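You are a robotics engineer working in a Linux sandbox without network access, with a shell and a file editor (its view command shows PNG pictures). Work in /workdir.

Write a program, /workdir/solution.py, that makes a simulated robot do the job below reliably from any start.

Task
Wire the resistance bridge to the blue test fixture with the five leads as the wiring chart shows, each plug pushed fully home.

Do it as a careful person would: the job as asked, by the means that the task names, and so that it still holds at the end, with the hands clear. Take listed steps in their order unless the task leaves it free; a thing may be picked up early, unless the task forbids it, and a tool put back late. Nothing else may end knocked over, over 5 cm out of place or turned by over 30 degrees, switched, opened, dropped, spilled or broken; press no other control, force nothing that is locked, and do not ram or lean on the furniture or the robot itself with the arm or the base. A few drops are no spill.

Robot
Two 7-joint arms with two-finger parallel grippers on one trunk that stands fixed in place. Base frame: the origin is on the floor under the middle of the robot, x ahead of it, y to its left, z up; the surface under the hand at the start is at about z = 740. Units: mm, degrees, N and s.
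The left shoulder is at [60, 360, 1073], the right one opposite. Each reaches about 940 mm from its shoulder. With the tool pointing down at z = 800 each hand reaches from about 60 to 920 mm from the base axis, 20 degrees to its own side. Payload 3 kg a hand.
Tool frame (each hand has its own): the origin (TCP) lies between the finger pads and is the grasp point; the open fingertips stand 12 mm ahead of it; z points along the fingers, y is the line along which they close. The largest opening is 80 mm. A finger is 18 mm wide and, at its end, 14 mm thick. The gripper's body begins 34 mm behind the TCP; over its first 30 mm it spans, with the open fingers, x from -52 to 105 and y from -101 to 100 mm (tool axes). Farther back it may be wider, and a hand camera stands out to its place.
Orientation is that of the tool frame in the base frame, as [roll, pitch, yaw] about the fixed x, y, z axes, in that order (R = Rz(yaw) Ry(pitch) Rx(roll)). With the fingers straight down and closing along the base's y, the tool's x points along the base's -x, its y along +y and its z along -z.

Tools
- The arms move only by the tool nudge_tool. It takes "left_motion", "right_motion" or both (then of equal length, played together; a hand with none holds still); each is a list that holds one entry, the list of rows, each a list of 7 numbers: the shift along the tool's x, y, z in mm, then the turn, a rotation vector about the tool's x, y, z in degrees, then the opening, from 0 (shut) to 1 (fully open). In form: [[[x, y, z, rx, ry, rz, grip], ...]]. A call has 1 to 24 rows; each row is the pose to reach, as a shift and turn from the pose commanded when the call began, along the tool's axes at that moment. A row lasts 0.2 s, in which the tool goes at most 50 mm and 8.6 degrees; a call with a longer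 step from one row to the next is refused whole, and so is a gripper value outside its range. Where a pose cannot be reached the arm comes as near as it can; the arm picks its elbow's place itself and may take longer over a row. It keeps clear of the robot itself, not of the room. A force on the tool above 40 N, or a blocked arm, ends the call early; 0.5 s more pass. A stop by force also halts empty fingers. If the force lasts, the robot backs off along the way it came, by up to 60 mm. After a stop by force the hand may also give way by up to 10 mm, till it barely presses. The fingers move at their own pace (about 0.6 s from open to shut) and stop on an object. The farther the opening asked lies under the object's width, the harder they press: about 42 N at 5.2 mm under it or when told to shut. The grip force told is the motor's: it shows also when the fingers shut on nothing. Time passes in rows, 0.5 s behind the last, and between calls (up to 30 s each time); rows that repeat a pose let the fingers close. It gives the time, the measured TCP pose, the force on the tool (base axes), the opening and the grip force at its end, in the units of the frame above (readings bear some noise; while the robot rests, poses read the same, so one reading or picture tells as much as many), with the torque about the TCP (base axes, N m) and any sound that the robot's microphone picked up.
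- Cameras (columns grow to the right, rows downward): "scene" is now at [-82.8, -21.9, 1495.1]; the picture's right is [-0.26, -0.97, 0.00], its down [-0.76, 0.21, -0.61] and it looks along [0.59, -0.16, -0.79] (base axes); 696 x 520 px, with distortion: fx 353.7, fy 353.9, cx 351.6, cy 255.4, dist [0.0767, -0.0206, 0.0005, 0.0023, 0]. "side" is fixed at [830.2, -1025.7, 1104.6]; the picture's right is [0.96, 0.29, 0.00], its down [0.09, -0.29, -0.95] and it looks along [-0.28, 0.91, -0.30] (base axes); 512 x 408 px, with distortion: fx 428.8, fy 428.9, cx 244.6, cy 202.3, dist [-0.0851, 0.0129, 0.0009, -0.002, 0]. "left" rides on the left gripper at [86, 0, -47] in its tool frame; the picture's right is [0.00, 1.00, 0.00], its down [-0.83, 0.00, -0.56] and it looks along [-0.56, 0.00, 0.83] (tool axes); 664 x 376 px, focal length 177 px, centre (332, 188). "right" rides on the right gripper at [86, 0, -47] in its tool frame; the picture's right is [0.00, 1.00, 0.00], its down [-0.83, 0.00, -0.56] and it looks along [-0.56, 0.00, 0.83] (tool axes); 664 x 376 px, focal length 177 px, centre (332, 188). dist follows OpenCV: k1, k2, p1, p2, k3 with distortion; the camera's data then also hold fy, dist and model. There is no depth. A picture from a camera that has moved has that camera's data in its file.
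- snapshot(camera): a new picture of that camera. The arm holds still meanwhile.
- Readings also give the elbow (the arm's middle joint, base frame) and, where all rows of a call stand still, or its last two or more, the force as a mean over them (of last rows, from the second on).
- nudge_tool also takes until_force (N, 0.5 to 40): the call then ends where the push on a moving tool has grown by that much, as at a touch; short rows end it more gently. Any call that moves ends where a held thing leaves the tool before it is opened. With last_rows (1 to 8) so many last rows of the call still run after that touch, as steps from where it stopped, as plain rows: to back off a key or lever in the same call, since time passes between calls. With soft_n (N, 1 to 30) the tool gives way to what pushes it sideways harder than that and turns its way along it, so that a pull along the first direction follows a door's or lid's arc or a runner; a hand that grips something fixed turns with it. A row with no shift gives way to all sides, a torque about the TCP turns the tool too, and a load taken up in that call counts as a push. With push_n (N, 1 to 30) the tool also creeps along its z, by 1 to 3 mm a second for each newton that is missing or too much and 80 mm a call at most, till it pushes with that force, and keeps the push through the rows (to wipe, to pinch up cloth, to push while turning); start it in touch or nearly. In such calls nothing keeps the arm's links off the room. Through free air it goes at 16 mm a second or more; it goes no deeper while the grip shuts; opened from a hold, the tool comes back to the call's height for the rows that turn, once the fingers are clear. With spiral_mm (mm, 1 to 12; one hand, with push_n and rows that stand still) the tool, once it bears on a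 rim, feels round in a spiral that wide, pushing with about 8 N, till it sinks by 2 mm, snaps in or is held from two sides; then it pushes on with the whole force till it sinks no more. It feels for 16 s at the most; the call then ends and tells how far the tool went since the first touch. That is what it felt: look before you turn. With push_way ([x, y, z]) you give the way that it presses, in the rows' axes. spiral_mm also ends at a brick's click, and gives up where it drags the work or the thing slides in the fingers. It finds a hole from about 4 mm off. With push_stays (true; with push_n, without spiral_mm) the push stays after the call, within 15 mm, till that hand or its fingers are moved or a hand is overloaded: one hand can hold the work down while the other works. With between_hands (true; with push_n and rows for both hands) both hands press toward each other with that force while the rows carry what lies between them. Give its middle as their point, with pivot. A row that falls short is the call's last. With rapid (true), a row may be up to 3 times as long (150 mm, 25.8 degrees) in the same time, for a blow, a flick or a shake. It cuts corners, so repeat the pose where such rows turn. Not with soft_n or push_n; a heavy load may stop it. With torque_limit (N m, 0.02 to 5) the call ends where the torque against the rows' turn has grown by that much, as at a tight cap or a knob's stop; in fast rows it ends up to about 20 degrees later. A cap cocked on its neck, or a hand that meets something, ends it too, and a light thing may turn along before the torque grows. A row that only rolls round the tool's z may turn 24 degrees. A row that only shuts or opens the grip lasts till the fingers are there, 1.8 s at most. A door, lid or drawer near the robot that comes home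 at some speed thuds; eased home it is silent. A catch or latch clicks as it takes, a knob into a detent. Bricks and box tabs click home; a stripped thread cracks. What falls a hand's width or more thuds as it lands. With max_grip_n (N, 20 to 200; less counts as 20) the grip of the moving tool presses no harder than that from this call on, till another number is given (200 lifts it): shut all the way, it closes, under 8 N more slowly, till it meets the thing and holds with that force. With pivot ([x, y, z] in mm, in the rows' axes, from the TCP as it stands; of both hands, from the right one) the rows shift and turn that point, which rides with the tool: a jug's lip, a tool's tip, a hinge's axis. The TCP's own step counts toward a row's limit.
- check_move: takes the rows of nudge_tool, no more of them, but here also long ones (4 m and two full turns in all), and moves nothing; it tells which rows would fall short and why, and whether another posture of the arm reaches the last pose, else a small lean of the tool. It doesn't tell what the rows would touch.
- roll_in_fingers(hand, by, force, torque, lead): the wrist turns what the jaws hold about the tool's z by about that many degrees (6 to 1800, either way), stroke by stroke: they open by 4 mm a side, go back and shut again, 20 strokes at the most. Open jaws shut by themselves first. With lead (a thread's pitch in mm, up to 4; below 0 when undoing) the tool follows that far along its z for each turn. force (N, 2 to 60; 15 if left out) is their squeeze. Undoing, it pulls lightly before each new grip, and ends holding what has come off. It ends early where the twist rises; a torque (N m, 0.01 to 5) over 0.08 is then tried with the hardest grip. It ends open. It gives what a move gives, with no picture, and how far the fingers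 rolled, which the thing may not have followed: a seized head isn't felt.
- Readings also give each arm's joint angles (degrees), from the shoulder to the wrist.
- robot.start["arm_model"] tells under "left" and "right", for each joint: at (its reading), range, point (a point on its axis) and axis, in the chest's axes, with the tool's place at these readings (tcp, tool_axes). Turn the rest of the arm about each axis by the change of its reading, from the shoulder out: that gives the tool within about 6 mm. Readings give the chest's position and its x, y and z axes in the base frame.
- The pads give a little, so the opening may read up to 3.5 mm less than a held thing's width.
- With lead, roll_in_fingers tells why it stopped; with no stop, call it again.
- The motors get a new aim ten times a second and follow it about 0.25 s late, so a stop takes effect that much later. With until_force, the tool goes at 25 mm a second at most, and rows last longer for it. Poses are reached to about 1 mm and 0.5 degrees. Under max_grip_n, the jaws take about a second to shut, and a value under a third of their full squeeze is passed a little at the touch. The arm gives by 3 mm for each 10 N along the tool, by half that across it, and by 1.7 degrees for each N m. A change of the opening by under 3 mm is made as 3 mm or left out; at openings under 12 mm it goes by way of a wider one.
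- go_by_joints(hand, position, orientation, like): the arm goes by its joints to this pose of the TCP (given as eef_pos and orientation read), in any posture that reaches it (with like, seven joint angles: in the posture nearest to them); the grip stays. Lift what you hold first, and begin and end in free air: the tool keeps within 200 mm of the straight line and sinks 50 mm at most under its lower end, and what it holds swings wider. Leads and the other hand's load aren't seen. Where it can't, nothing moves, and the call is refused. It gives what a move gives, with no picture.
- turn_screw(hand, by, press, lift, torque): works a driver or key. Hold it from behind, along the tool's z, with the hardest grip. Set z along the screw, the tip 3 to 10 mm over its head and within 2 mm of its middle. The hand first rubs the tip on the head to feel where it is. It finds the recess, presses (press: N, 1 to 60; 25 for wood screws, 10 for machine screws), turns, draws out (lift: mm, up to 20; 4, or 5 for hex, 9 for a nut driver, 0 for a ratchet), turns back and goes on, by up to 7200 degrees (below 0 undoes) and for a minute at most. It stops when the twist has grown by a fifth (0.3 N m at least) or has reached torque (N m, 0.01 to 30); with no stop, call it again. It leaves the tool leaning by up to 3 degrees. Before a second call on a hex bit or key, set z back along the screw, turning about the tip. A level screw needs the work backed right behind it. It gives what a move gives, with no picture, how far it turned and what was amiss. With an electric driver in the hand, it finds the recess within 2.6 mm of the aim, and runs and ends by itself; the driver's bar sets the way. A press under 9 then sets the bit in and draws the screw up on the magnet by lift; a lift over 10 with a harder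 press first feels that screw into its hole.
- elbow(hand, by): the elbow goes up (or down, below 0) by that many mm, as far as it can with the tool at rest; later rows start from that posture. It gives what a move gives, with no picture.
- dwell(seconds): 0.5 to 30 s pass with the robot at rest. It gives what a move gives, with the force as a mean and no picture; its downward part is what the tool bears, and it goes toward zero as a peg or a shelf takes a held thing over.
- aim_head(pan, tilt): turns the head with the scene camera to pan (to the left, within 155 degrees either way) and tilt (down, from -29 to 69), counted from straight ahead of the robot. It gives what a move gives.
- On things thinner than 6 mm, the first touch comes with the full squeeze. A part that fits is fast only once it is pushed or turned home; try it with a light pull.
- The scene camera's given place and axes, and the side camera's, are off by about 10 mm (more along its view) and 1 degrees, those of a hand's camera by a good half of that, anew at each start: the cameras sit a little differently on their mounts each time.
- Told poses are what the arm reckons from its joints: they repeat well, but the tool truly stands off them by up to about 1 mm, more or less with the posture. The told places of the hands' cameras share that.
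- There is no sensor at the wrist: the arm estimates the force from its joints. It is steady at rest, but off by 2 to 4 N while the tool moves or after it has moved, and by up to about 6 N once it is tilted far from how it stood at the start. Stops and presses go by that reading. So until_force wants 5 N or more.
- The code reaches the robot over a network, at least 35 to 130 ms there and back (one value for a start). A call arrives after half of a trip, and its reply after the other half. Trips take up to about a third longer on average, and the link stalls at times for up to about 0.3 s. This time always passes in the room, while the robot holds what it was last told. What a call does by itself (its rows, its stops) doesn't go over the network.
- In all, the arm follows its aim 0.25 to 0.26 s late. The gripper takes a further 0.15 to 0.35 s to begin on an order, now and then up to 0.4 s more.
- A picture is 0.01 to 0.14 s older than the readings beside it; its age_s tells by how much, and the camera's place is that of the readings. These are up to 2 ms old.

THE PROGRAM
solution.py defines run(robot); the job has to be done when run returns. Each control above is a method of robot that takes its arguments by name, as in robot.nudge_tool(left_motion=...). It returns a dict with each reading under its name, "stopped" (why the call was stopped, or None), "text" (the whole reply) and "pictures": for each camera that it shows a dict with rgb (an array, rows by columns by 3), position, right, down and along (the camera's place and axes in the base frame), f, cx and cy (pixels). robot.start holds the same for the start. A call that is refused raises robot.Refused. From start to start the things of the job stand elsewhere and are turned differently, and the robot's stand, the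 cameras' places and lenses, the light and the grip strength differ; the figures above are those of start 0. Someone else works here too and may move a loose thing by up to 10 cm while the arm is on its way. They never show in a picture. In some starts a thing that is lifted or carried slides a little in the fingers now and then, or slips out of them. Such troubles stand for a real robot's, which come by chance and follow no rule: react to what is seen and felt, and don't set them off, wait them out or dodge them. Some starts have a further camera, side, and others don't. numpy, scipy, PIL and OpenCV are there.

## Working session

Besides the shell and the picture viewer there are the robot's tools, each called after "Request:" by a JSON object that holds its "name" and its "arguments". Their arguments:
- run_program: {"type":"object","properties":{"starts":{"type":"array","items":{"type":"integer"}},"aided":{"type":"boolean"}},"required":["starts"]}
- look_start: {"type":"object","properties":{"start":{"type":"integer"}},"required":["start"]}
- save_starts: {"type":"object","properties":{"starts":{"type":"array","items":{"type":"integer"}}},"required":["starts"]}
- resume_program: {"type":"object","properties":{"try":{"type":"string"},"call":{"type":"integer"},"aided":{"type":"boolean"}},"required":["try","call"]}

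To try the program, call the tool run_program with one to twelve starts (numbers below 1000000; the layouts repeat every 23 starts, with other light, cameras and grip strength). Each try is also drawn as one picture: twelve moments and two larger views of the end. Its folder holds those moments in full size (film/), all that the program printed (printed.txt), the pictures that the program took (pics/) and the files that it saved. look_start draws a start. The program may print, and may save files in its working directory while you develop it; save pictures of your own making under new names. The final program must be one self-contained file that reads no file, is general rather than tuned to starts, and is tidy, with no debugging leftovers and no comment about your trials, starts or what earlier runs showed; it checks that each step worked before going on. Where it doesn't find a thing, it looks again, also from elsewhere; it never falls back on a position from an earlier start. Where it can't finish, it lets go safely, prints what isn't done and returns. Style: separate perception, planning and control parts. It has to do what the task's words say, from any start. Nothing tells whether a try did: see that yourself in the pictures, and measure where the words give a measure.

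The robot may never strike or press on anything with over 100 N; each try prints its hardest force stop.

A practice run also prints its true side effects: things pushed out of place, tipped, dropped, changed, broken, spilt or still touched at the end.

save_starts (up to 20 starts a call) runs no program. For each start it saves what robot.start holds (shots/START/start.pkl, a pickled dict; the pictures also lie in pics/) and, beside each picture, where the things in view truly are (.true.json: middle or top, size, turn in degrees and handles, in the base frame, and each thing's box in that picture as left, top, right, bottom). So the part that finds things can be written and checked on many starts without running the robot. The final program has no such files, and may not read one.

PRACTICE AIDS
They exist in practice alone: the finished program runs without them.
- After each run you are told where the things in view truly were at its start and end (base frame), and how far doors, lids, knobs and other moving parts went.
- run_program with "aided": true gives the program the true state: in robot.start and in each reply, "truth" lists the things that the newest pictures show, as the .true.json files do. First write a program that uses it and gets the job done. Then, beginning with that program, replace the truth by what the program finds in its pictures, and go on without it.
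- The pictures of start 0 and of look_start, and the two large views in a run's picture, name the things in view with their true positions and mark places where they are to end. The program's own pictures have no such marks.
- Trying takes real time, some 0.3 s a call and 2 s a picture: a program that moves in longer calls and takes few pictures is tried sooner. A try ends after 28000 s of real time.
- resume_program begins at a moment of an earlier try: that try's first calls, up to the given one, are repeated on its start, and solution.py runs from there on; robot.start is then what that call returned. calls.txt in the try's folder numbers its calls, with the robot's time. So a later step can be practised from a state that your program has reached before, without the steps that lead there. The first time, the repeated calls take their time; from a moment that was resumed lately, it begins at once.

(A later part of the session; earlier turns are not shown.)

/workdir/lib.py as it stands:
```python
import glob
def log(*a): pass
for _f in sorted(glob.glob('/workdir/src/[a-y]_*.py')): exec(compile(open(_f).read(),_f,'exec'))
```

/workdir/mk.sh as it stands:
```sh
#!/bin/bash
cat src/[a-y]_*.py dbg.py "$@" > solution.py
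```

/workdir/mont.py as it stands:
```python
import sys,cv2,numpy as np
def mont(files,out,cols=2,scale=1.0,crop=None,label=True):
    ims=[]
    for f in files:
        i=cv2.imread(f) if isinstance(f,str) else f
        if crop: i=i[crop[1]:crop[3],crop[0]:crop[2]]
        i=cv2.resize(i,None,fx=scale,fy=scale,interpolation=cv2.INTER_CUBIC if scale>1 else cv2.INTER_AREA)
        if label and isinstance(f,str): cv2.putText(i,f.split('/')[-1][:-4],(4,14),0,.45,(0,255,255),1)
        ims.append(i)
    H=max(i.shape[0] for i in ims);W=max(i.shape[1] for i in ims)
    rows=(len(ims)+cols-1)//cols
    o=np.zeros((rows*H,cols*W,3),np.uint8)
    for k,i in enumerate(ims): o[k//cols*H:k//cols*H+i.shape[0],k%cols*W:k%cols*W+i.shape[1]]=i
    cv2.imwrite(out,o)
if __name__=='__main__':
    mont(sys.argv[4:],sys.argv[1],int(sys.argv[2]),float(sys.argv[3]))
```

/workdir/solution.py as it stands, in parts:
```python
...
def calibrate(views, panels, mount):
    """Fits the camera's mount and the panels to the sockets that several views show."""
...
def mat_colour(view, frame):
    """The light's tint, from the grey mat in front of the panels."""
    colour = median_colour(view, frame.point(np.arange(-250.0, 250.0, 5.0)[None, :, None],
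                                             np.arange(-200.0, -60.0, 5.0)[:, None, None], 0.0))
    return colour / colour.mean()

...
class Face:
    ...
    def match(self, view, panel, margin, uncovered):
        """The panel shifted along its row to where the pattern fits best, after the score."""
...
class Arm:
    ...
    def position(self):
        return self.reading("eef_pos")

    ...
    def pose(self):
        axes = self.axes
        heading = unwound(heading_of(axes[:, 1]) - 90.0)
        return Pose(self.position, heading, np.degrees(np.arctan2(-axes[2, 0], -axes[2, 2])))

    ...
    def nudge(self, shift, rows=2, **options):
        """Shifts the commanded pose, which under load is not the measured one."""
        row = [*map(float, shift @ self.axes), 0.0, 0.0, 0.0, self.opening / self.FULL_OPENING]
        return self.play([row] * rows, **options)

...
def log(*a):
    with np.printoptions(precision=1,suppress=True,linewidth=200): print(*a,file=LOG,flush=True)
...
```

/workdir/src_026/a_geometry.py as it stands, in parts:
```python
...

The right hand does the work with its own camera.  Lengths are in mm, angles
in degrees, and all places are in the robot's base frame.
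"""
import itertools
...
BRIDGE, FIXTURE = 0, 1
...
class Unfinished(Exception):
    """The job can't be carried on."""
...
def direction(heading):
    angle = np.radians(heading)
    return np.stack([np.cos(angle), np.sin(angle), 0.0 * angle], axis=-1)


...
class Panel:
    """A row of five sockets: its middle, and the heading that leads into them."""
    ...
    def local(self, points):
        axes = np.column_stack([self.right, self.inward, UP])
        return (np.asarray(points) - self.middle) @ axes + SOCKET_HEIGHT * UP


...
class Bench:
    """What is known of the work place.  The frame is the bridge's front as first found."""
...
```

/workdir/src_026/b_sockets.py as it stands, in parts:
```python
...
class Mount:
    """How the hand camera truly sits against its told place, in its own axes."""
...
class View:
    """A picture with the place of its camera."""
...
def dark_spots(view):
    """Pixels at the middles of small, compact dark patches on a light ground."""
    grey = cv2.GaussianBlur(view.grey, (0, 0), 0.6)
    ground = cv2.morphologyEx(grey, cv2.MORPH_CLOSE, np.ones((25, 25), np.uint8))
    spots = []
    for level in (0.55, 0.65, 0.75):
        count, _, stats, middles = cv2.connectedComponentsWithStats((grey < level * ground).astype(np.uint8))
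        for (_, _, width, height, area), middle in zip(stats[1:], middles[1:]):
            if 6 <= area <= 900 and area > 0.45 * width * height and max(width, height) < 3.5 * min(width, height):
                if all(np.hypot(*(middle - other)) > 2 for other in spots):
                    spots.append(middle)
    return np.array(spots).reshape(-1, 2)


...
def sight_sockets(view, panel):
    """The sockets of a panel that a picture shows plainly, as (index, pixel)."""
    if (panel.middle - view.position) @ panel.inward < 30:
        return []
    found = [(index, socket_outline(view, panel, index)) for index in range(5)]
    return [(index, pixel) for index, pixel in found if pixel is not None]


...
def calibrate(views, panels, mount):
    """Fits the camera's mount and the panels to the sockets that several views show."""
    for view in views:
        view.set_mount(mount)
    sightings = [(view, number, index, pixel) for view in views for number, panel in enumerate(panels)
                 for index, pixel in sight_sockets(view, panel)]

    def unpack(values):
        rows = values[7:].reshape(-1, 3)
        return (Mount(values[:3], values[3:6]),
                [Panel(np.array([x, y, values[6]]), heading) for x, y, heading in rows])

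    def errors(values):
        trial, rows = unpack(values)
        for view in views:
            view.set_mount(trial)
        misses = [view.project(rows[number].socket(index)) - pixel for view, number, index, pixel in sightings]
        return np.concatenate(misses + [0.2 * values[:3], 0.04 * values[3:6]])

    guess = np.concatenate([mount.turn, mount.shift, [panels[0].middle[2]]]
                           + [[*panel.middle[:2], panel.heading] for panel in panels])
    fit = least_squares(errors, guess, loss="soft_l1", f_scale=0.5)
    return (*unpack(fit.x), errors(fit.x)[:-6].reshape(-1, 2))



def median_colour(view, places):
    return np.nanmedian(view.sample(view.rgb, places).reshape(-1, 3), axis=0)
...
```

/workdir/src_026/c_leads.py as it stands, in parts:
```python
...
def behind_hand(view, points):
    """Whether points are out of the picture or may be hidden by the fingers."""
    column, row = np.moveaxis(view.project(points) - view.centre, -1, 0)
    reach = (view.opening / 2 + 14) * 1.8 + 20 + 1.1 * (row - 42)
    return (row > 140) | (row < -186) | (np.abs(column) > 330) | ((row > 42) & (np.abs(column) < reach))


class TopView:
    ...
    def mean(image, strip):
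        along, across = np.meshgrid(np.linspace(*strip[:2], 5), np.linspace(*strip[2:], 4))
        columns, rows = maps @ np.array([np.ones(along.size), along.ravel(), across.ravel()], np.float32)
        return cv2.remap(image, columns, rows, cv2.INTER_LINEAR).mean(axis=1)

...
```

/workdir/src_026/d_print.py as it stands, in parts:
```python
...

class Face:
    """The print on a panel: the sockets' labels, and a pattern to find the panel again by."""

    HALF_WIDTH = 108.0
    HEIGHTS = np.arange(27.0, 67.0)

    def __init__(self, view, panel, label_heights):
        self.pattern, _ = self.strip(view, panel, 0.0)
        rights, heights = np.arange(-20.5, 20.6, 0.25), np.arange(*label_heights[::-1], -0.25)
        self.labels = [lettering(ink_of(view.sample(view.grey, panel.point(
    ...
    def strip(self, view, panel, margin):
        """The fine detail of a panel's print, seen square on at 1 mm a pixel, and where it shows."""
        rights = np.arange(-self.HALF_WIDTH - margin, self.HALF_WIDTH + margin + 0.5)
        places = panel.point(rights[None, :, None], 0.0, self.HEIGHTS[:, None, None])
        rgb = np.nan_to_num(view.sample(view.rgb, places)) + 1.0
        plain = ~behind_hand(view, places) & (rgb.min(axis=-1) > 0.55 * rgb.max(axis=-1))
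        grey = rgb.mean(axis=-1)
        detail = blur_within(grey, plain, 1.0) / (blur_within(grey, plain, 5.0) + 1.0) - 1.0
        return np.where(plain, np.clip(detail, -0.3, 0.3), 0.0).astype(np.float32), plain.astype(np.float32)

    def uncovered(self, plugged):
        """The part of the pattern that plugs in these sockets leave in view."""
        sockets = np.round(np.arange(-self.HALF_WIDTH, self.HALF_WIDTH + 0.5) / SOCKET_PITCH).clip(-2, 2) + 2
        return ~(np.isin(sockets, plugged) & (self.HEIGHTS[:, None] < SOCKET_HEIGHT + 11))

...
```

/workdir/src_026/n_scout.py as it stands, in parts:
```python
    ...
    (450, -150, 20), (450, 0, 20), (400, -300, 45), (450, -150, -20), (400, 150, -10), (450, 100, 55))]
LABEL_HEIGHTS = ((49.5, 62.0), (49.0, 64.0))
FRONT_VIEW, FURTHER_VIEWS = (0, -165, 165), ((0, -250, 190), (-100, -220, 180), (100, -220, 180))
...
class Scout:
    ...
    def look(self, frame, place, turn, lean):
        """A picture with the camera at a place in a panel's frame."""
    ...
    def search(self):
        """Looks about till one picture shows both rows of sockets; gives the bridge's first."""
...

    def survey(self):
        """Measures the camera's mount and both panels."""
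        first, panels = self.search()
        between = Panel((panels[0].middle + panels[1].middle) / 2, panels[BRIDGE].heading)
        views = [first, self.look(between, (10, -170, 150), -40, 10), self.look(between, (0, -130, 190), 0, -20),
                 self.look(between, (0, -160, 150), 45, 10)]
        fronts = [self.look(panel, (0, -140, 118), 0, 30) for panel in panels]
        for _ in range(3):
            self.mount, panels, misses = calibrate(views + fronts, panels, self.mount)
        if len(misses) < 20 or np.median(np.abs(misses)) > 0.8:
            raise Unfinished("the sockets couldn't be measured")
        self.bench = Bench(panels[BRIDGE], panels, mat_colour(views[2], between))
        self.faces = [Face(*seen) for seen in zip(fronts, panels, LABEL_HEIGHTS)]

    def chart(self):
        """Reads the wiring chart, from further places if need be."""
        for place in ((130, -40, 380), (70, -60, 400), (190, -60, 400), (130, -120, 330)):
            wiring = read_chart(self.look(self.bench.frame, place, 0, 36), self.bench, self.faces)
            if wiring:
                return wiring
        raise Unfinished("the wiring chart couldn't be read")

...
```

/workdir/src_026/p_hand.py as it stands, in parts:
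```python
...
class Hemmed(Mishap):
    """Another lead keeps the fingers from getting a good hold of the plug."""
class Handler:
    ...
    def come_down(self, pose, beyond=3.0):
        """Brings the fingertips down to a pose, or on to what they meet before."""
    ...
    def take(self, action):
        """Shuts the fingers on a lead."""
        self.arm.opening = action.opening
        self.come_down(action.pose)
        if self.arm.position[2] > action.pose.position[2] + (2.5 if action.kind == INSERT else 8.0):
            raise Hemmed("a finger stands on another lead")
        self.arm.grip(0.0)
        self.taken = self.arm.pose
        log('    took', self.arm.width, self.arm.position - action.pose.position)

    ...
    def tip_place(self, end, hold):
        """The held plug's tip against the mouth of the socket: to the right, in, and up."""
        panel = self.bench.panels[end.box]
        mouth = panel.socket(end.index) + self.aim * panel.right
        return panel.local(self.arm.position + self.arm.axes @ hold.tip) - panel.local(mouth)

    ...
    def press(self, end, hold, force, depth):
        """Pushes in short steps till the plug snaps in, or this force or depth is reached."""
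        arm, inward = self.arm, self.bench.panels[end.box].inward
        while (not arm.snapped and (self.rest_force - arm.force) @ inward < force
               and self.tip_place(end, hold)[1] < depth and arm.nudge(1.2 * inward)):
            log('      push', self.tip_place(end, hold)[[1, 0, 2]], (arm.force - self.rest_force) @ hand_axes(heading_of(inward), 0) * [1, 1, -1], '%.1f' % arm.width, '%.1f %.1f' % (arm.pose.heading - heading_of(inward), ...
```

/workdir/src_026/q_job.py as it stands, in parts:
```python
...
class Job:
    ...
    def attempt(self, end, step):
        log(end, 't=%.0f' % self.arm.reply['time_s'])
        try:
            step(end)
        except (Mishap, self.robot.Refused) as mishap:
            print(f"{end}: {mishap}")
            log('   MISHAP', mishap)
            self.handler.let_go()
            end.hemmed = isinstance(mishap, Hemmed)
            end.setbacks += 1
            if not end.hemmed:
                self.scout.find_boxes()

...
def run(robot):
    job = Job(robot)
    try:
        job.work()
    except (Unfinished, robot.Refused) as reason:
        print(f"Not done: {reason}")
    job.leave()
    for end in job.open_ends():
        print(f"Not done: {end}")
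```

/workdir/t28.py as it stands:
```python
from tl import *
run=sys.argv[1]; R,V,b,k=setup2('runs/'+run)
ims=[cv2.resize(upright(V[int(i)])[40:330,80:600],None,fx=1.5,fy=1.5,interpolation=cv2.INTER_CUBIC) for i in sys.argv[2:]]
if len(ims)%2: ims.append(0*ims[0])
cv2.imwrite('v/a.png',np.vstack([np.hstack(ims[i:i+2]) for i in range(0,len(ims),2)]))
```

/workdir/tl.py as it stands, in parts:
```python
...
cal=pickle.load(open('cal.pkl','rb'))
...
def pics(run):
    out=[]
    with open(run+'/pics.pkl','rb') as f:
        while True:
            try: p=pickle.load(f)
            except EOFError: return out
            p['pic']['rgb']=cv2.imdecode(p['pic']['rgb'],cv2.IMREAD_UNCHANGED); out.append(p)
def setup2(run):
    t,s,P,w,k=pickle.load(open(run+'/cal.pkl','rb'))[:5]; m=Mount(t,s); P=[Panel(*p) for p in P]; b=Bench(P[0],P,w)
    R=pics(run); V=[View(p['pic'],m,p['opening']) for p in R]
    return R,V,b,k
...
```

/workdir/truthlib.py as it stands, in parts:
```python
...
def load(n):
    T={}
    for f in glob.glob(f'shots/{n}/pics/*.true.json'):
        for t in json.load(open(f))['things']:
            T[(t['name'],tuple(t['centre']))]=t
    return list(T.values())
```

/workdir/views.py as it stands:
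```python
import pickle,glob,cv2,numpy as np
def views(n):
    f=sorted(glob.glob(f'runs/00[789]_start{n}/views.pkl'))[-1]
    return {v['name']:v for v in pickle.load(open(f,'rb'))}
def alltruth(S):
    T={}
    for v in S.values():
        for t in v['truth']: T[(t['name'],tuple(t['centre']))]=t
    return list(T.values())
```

View /workdir/v/a.png

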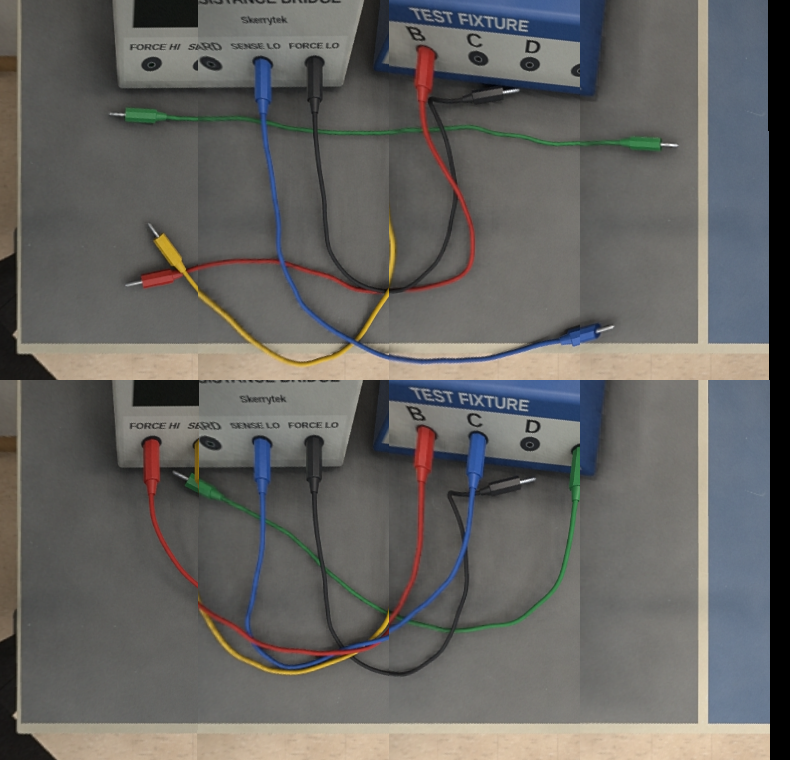

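```bash
cd /workdir && cat ed.py && cat > /tmp/p1.py <<'EOF'
import re
def sub(f,a,b):
    s=open('src/'+f).read(); assert s.count(a)==1,(f,a,s.count(a)); open('src/'+f,'w').write(s.replace(a,b))
sub('p_hand.py','''        while (not arm.snapped and (self.rest_force - arm.force) @ inward < force
               and self.tip_place(end, hold)[1] < depth and arm.nudge(1.2 * inward)):
''','''        while not arm.snapped and self.tip_place(end, hold)[1] < depth:
            if (self.rest_force - arm.force) @ inward >= force or not arm.nudge(1.2 * inward):
                break
''')
sub('p_hand.py','''        self.come_down(action.pose)
        end = action.end''','''        self.come_down(action.pose)
        if self.arm.position[2] > action.pose.position[2] + 8.0:
            raise Hemmed("the hand stands on another lead")
        end = action.end''')
sub('b_sockets.py','''reshape(-1, 2))



def median''','''reshape(-1, 2))


def median''')
sub('q_job.py','''print(f"{end}: {mishap}")''','''print(f"Setback with {end}: {mishap}")''')
EOF
python /tmp/p1.py
cat > final.py <<'EOF'
import glob,re,ast,collections
src=''.join(open(f).read() for f in sorted(glob.glob('src/[a-y]_*.py')))
lines=[l for l in src.split('\n') if not re.match(r'\s*log\(',l)]
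src=re.sub(r'\n(?=\n# ={10,}\n# \w)','\n\n','\n'.join(lines))
src=re.sub(r'\n{4,}','\n\n\n',src).rstrip()+'\n'
tree=ast.parse(src)
assert 'log(' not in src.replace('np.log(','')
used=collections.Counter()
for n in ast.walk(tree):
    if isinstance(n,ast.Name) and isinstance(n.ctx,ast.Load): used[n.id]+=1
    if isinstance(n,ast.Attribute) and isinstance(n.ctx,ast.Load): used[n.attr]+=1
for n in ast.walk(tree):
    if isinstance(n,(ast.FunctionDef,ast.ClassDef)) and not used[n.name] and not n.name.startswith('__') and n.name!='run': print('unused def',n.name)
    if isinstance(n,ast.Attribute) and isinstance(n.ctx,ast.Store) and not used[n.attr]: print('unused attr',n.attr)
    if isinstance(n,ast.alias) and not used[n.asname or n.name]: print('unused import',n.name)
    if isinstance(n,ast.FunctionDef):
        loads={m.id for m in ast.walk(n) if isinstance(m,ast.Name) and isinstance(m.ctx,ast.Load)}
        for m in ast.walk(n):
            if isinstance(m,ast.Name) and isinstance(m.ctx,ast.Store) and m.id not in loads and m.id!='_': print('unused local',n.name,m.id)
            if isinstance(m,ast.arg) and m.arg not in loads and m.arg not in('self','cls'): print('unused arg',n.name,m.arg)
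for n in tree.body:
    if isinstance(n,ast.Assign):
        for m in ast.walk(n):
            if isinstance(m,ast.Name) and isinstance(m.ctx,ast.Store) and not used[m.id]: print('unused const',m.id)
for i,l in enumerate(src.split('\n'),1):
    if len(l)>120 or l!=l.rstrip(): print('line',i,len(l))
open('solution.py','w').write(src); print(src.count('\n'),'lines')
EOF
python final.py && python -c "import solution" && grep -n -B3 -A3 "^# ====" solution.py | sed -n 1,40p; grep -n "#" solution.py | grep -v "# ====" 
```

```text
def sub(f,a,b,n=1):
    f='src/'+f; s=open(f).read(); assert a in s,(f,a); open(f,'w').write(s.replace(a,b,n))
def between(f,a,b,new):
    f='src/'+f; s=open(f).read(); i=s.index(a); j=s.index(b,i) if b else len(s); open(f,'w').write(s[:i]+new+s[j:])
unused local dark_spots count
1856 lines
14-from scipy.spatial.transform import Rotation
15-
16-
17:# =============================================================================
18-# The things, and geometry
19:# =============================================================================
20-
21-COLOURS = ("red", "yellow", "green", "blue", "black")
22-NOMINAL_TABLE = 740.0
--
181-                for number, index in self.plugged]
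182-
183-
184:# =============================================================================
185-# Perception: pictures, sockets and the camera's mount
186:# =============================================================================
187-
188-class Mount:
189-    """How the hand camera truly sits against its told place, in its own axes."""
--
353-    return colour / colour.mean()
354-
355-
356:# =============================================================================
357-# Perception: leads and plugs
358:# =============================================================================
359-
360-def ramp(values, low, high):
361-    return np.clip((values - low) / (high - low), 0.0, 1.0)
--
658-    return sorted(plugs, key=merit, reverse=True)[:count]
659-
660-
661:# =============================================================================
662-# Perception: the print on the panels, and the wiring chart
663:# =============================================================================
664-
665-def blur_within(image, mask, sigma):
666-    weight = cv2.GaussianBlur(mask.astype(np.float32), (0, 0), sigma)
--
18:# The things, and geometry
29:PIN_TIP, BODY_FRONT, BODY_BACK, PLUG_END = 28.5, 10.5, -17.5, -28.5   # along a plug, from its middle
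30:FOOT = (96.0, 16.0)     # the front feet of a box, to either side and inwards from its middle socket
185:# Perception: pictures, sockets and the camera's mount
357:# Perception: leads and plugs
442:# What tells a plug from above.  Each cue is a strip that has to stand out against one or two
443:# others; a strip is (back, front, from, to) along and across the plug.
662:# Perception: the print on the panels, and the wiring chart
802:# Planning: room and reach
808:ELBOW_SWING = 60.0      # inwards from straight up, which keeps the wrist from flipping over
815:# The parts of the hand, each an outline in the tool's (x, z) with a half width along y.
896:# Planning: what to do with a lead
901:BRINK = -240.0      # a cable that is lost from sight further out than this hangs over the table's edge
1126:# Control: one arm
1252:# Control: looking
1401:# Control: handling a lead
1425:        self.aim = 0.0      # how far to the right of where they are seen the sockets are felt
1659:# Control: the job
```

```bash
cd /workdir && cat tl.py | head -40; cat > t50.py <<'EOF'
from tl import *
import collections
C=collections.Counter()
for run in sorted(glob.glob('runs/02[016]_*')+glob.glob('runs/01[6-9]_*')):
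    try: turn,shift,P,white,k=pickle.load(open(run+'/cal.pkl','rb'))
    except Exception as e: continue
    R=[]
    with open(run+'/pics.pkl','rb') as f:
        for i in range(k): R.append(pickle.load(f))
    n=[]
    for r,p in zip(R[-2:],P):
        pic=dict(r['pic']); pic['rgb']=cv2.imdecode(pic['rgb'],1)
        n.append(len(sight_sockets(View(pic,Mount(turn,shift)),Panel(*p))))
    C[tuple(n),k]+=1
print(C)
EOF
python t50.py; grep -h "follow" runs/02[016]_*/log.txt | awk '{gsub(/[\[\]]/," "); if ($4*$4+$5*$5>400) print}' | wc -l;  grep -H "follow" runs/02[016]_*/log.txt | awk '{gsub(/[\[\]]/," "); if ($5*$5+$6*$6>400) print}' | head -40
```

```text
from lib import *
from views import *
from mont import mont
import pickle,sys,time
np.set_printoptions(precision=1,suppress=True,linewidth=200)
cal=pickle.load(open('cal.pkl','rb'))
def setup(n):
    S=views(n); m=Mount(*cal[n][:2]); P=[Panel(*p) for p in cal[n][2]]; b=Bench(P[0],P)
    v=View(S['over']['pic'],m)
    G=P[0].point(np.arange(-150,400,5.)[None,:,None],np.arange(-250,-60,5.)[:,None,None],0)
    mat=np.nanmedian(v.sample(v.rgb,G).reshape(-1,3),axis=0); b.white=mat/mat.mean()
    return S,m,b
BGR=dict(red=(0,0,255),yellow=(0,220,255),green=(0,200,0),blue=(255,80,0),black=(160,160,160),pin=(255,255,255))
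def draw(top,plugs=(),paths=()):
    im=sum(top.lead_mask(c)[...,None]*np.array(BGR[c])*.8 for c in COLOURS)+(~top.seen)[...,None]*np.array([50,0,50])
    im=np.clip(im,0,255).astype(np.uint8)
    for p in plugs:
        a,b=top.pixels(p.along(-17.5)),top.pixels(p.along(28.5)); cv2.line(im,tuple(np.round(a).astype(int)),tuple(np.round(b).astype(int)),(255,0,255),1)
    for p in paths:
        for q in top.pixels(p): cv2.circle(im,tuple(np.round(q).astype(int)),1,(255,255,255),-1)
    return im[::-1].copy()
import glob
def pics(run):
    out=[]
    with open(run+'/pics.pkl','rb') as f:
        while True:
            try: p=pickle.load(f)
            except EOFError: return out
            p['pic']['rgb']=cv2.imdecode(p['pic']['rgb'],cv2.IMREAD_UNCHANGED); out.append(p)
def setup2(run):
    t,s,P,w,k=pickle.load(open(run+'/cal.pkl','rb'))[:5]; m=Mount(t,s); P=[Panel(*p) for p in P]; b=Bench(P[0],P,w)
    R=pics(run); V=[View(p['pic'],m,p['opening']) for p in R]
    return R,V,b,k
def upright(v): return cv2.cvtColor(v.rgb[::-1,::-1].astype(np.uint8),cv2.COLOR_RGB2BGR)
Counter({((5, 5), 7): 44, ((5, 5), 8): 1})
11
runs/021_start159/log.txt:    follow 1 0.81  -42.9   4.2  -14.7
runs/021_start159/log.txt:    follow 0 0.37   89.3 -66.   -16.5
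runs/021_start159/log.txt:    follow 0 0.48   5.4 45.2  -21.7
runs/021_start159/log.txt:    follow 0 0.44   78.5 -84.5  -14.4
runs/021_start159/log.txt:    follow 0 0.38   4.5 36.2  -17.1
runs/021_start159/log.txt:    follow 0 0.33  -5.4 39.   -21.7
runs/021_start159/log.txt:    follow 0 0.43  -12.9  54.1  -21.1
runs/021_start159/log.txt:    follow 0 0.44   78.4 -84.5  -15.0
runs/021_start159/log.txt:    follow 0 0.37   4.5 35.   -16.8
runs/026_start173/log.txt:    follow 0 0.75  -43.5   2.6  0.3
runs/026_start173/log.txt:    follow 0 0.66  44.  -0.9  -0.6
```

```bash
cd /workdir && grep -n -B22 -A22 "follow 0 0.75 \[-43.5" runs/026_start173/log.txt | grep -v push | cut -c1-170; cat t24.py; python t24.py 026_start173
```

```text
1-mount [ 0.   0.2 -0.4] [ 2.7 -3.4 -3.5] [(array([556.3,  99.4, 780.3]), 45.2), (array([752.6, -51.7, 780.3]), 45.0)]
2-#p12 c31 the black lead to socket 5 of the bridge t=40
3-   plug (array([ -73.7, -127.9]), 135, '0.76')
4-   measure 0.76 -> 0.82 dip -5.8 lift -0.2 [0. 0.]
5-   insert 1.4 beh 10 hd 135 lean 26 op 20 [ -63.7 -127.9] None
6-    down [-0.7  0.1 -0.3] [2.5 0.3 0.8] True [ -83.3  -57.3  123.7  117.    87.5   69.3 -147. ]
7-    took 11.7 [-0.6  0.2 -0.3]
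8:    follow 0 0.75 [-43.5   2.6] 0.3
9-    follow 0 0.66 [44.  -0.9] -0.6
10-    follow 0 0.69 [-0.2 -1.3] 0.3
11-    enter 0.0 [-1.3  4.   0.2] aim 0.0 False
12-    spiral [-1.6  9.6  0. ] it sank and bears a False
18-      rock 2.5 [-1.6 10.9  0.2] 27.0 
20-      rock -2.5 [-1.4 11.4 -1. ] 22.3 
21-      rock 5.0 [-1.5 11.5  1.5] 29.1 
22-      rock -5.0 [-1.3 12.5 -1.9] 19.7 
24-      rock 0.0 [-1.6 13.9 -0.6] 24.3 
29-    hangs 0
30-#p23 c87 the yellow lead to socket 1 of the fixture t=124
from tl import *
for run in sys.argv[1:]:
    R,V,b,k=setup2('runs/'+run); last={}
    for i,p in enumerate(R):
        for t in p['truth']:
            if t['name'] in('test fixture','resistance bridge'):
                c=b.frame.local(np.array(t['centre']))
                if t['name'] not in last or np.linalg.norm(c-last[t['name']])>2.5:
                    print(i,'t=%.0f'%p['t'],p['by'],t['name'],c,t.get('yaw'),t.get('tilt')); last[t['name']]=c
    print()
0 t=10 ['search', 'survey'] resistance bridge [-1.1 74.5 51.7] -45.0 0
2 t=15 ['look', 'survey'] test fixture [244.3 105.5  44.7] -45.0 0
37 t=250 ['look', 'look_down'] resistance bridge [ 0.3 78.7 51.7] -42.0 0
96 t=720 ['shed', 'release'] resistance bridge [-1.1 83.  51.7] -43.0 0
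```

```bash
cd /workdir && cat > t51.py <<'EOF'
from tl import *
from multiprocessing import Pool
def states(run):
    S=[]
    with open(run+'/state.pkl','rb') as f:
        while True:
            try: S.append(pickle.load(f))
            except EOFError: return S
def one(run):
    R,V,b,k=setup2(run); S=states(run); out=[]
    faces=[Face(*s) for s in zip(V[k-2:k],b.panels,LABEL_HEIGHTS)]
    first={};last={}
    N=('resistance bridge','test fixture')
    for i,p in enumerate(R):
        for t in p['truth']:
            if t['name'] in N: last[t['name']]=t; first.setdefault(t['name'],t)
        if p['by'][0]=='insert' or p['by'][1]=='face_box':
            st=[s for s in S if s[0]<=i][-1]
            box=int(np.argmin([abs(P.local(V[i].position)[0]) for P in b.panels]))
            t,t0=last[N[box]],first[N[box]]
            d=(np.array(t['centre'])-75*direction(t['yaw']+90))-(np.array(t0['centre'])-75*direction(t0['yaw']+90))
            P=Panel(b.panels[box].middle+d*[1,1,0],b.panels[box].heading+t['yaw']-t0['yaw'])
            plugged=[j for (n,j) in st[3] if n==box]; unc=faces[box].uncovered(plugged)
            sc=[max(faces[box].match(V[i],Panel(P.middle+a*P.right+dd*P.inward,P.heading),4,unc)[0] for dd in(-4,-2,0,2,4)) for a in (0,-42,42,-84,84)]
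            out.append((run[5:],i,p['by'][0],box,len(plugged),*np.round(sc,2)))
    return out
if __name__=='__main__':
    runs=sorted(r for a in sys.argv[1:] for r in glob.glob('runs/'+a+'*') if '159' not in r and '142' not in r)
    O=sum(Pool(4).map(one,runs),[])
    pickle.dump(O,open('t51.pkl','wb'))
    O.sort(key=lambda o:o[5]-max(o[6:]))
    print(len(O))
    for o in O[:25]: print(*o)
    print(np.percentile([o[5] for o in O],[0,1,5,25,50]),np.percentile([max(o[6:]) for o in O],[50,75,95,99,100]))
EOF
./mk.sh dbg2.py; cat lib.py | head; nproc; time python t51.py 020 021 026; python t28.py 026_start173 15 16 17 5
```

```text
import glob
def log(*a): pass
for _f in sorted(glob.glob('/workdir/src/[a-y]_*.py')): exec(compile(open(_f).read(),_f,'exec'))
2
526
021_start149 14 insert 0 0 0.7 0.74 0.52 0.62 0.37
021_start148 14 insert 0 0 0.72 0.75 0.52 0.63 0.37
026_start173 14 insert 0 0 0.71 0.74 0.53 0.62 0.39
020_start124 24 insert 0 0 0.72 0.74 0.52 0.62 0.39
020_start135 14 insert 0 0 0.73 0.75 0.57 0.62 0.4
021_start145 14 insert 0 0 0.72 0.74 0.54 0.62 0.37
026_start161 21 insert 0 0 0.73 0.75 0.55 0.63 0.4
026_start182 14 insert 0 0 0.72 0.74 0.55 0.61 0.44
020_start123 144 insert 0 4 0.54 0.5 0.2 0.55 0.17
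020_start129 15 insert 0 0 0.74 0.74 0.57 0.61 0.43
021_start157 14 insert 0 0 0.72 0.72 0.51 0.61 0.45
026_start165 14 insert 0 0 0.71 0.71 0.52 0.62 0.42
021_start154 14 insert 0 0 0.73 0.72 0.57 0.61 0.38
026_start168 14 insert 0 0 0.73 0.72 0.55 0.63 0.37
026_start172 14 insert 0 0 0.75 0.74 0.56 0.62 0.41
026_start178 14 insert 0 0 0.7 0.69 0.53 0.6 0.4
020_start115 25 insert 0 0 0.77 0.75 0.6 0.63 0.47
020_start137 14 insert 0 0 0.72 0.7 0.55 0.61 0.4
020_start117 14 insert 0 0 0.74 0.71 0.55 0.61 0.37
026_start176 29 insert 0 0 0.74 0.71 0.56 0.61 0.42
021_start139 20 insert 0 0 0.75 0.71 0.55 0.61 0.51
020_start121 14 insert 0 0 0.75 0.7 0.56 0.61 0.45
021_start153 117 insert 1 2 0.42 0.14 0.36 0.32 0.12
026_start180 14 insert 0 0 0.67 0.55 0.48 0.61 0.45
026_start174 14 insert 0 0 0.71 0.64 0.54 0.61 0.37
[0.4 0.5 0.6 0.8 0.8] [0.6 0.7 0.7 0.8 0.8]
real	0m58.721s
user	1m42.677s
sys	0m9.903s
```

```bash
cd /workdir && python t28.py 026_start173 14 15 16 5
```

```text
(no output)
```

View /workdir/v/a.png

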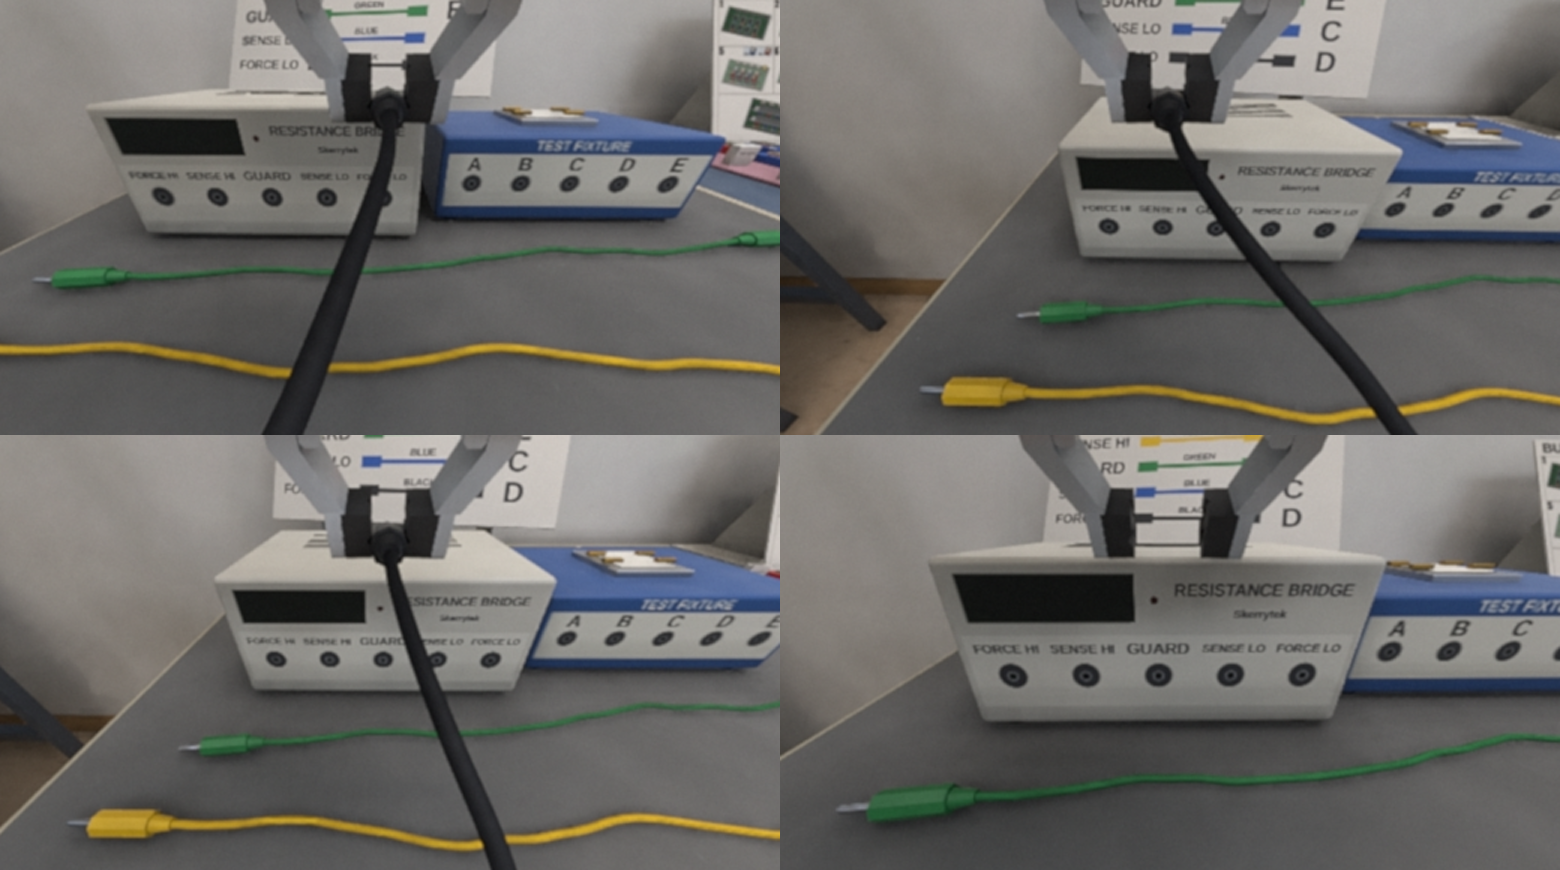

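```bash
cd /workdir && cat > /tmp/p1.py <<'EOF'
from ed import *
sub('d_print.py','''class Face:
''','''def crossing_shade(grey):
    """Where something thin and dark, such as a black cable, runs right across a strip."""
    dark = grey < 0.6 * cv2.morphologyEx(grey, cv2.MORPH_CLOSE, np.ones((1, 35), np.uint8))
    _, labels = cv2.connectedComponents(dark.astype(np.uint8))
    crossing = dark & np.isin(labels, np.intersect1d(labels[0], labels[-1]))
    return cv2.dilate(crossing.astype(np.uint8), np.ones((3, 5), np.uint8)) > 0


class Face:
''')
sub('d_print.py','''        plain = ~behind_hand(view, places) & (rgb.min(axis=-1) > 0.55 * rgb.max(axis=-1))
        grey = rgb.mean(axis=-1)
''','''        grey = rgb.mean(axis=-1)
        plain = ~behind_hand(view, places) & ~crossing_shade(grey) & (rgb.min(axis=-1) > 0.55 * rgb.max(axis=-1))
''')
sub('b_sockets.py','count, _, stats, middles = cv2.connectedComponentsWithStats','_, _, stats, middles = cv2.connectedComponentsWithStats')
EOF
PYTHONPATH=. python /tmp/p1.py; cp t51.pkl t51_old.pkl; sed -i 's/np.percentile(\[o\[5\] for o in O\],\[0,1,5,25,50\]),np.percentile(\[max(o\[6:\]) for o in O\],\[50,75,95,99,100\])/np.percentile([o[5] for o in O],[0,1,5,25,50]).round(2).tolist(),np.percentile([max(o[6:]) for o in O],[50,75,95,99,100]).round(2).tolist()/' t51.py; python t51.py 020 021 026
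```

```text
526
026_start180 14 insert 0 0 0.86 0.55 0.82 0.61 0.74
021_start148 14 insert 0 0 0.87 0.75 0.82 0.63 0.55
020_start123 63 insert 0 0 0.87 0.76 0.81 0.63 0.51
021_start139 20 insert 0 0 0.86 0.71 0.8 0.61 0.74
026_start163 14 insert 0 0 0.85 0.62 0.79 0.6 0.5
020_start120 14 insert 0 0 0.87 0.69 0.8 0.62 0.55
020_start124 25 look 0 0 0.84 0.72 0.77 0.58 0.6
020_start124 26 look 0 0 0.85 0.72 0.78 0.58 0.64
021_start145 14 insert 0 0 0.87 0.74 0.8 0.62 0.52
021_start157 14 insert 0 0 0.86 0.72 0.79 0.61 0.71
026_start161 21 insert 0 0 0.87 0.75 0.8 0.63 0.57
026_start165 14 insert 0 0 0.86 0.71 0.79 0.62 0.62
026_start176 72 insert 0 1 0.86 0.7 0.79 0.56 0.68
020_start117 14 insert 0 0 0.87 0.71 0.79 0.61 0.5
021_start148 31 insert 1 0 0.85 0.77 0.63 0.54 0.48
021_start148 81 insert 0 3 0.86 0.55 0.78 0.18 0.58
021_start153 68 insert 0 0 0.86 0.68 0.78 0.61 0.57
026_start161 144 look 0 2 0.84 0.63 0.76 0.41 0.62
026_start166 14 insert 0 0 0.87 0.61 0.79 0.62 0.53
026_start172 39 look 0 1 0.85 0.67 0.77 0.49 0.63
026_start178 32 insert 0 1 0.88 0.71 0.8 0.56 0.71
026_start180 57 insert 0 2 0.88 0.68 0.8 0.49 0.64
020_start115 57 insert 0 1 0.88 0.72 0.79 0.57 0.7
020_start121 33 insert 0 1 0.88 0.7 0.79 0.56 0.67
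020_start132 28 insert 0 1 0.89 0.72 0.8 0.57 0.69
[0.56, 0.64, 0.71, 0.81, 0.84] [0.63, 0.71, 0.78, 0.8, 0.82]
```

```bash
cd /workdir && cat > /tmp/p1.py <<'EOF'
from ed import *
between('n_scout.py','    def survey(self):','    def chart(self):','''    def survey(self):
        """Measures the camera's mount and both panels, afresh if the pictures don't agree."""
        for _ in range(3):
            first, panels = self.search()
            between = Panel((panels[BRIDGE].middle + panels[FIXTURE].middle) / 2, panels[BRIDGE].heading)
            views = [first] + [self.look(between, *stand) for stand in SURVEY_VIEWS]
            fronts = [self.look(panel, (0, -140, 118), 0, 30) for panel in panels]
            mount = Mount()
            for _ in range(3):
                mount, panels, misses = calibrate(views + fronts, panels, mount)
            if (len(misses) >= 20 and np.median(np.abs(misses)) < 0.8
                    and all(len(sight_sockets(*seen)) >= 4 for seen in zip(fronts, panels))):
                self.mount, self.bench = mount, Bench(panels[BRIDGE], panels, mat_colour(views[2], between))
                self.faces = [Face(*seen) for seen in zip(fronts, panels, LABEL_HEIGHTS)]
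                return
        raise Unfinished("the sockets couldn't be measured")

''')
sub('n_scout.py','LABEL_HEIGHTS = (','SURVEY_VIEWS = (((10, -170, 150), -40, 10), ((0, -130, 190), 0, -20), ((0, -160, 150), 45, 10))\nLABEL_HEIGHTS = (')
sub('q_job.py','''    except (Unfinished, robot.Refused) as reason:
''','''    except Exception as reason:     # whatever ends the work, the hand has to let go
''')
sub('a_geometry.py','''The right hand does the work with its own camera.  Lengths are in mm, angles
in degrees, and all places are in the robot's base frame.
''','''The right hand does the work with its own camera.  It measures both rows of
sockets and reads the chart.  Then, for one plug after another, it looks over
the table, frees the plug if it is hemmed in, feels it into its socket and
pushes till it snaps home.  Last, it checks both panels by eye.

Lengths are in mm, angles in degrees, and places in the robot's base frame.
''')
EOF
PYTHONPATH=. python /tmp/p1.py; python final.py && python -c "import solution" && cp solution.py final_027.py && cp -r src src_027
```

```text
1872 lines
```

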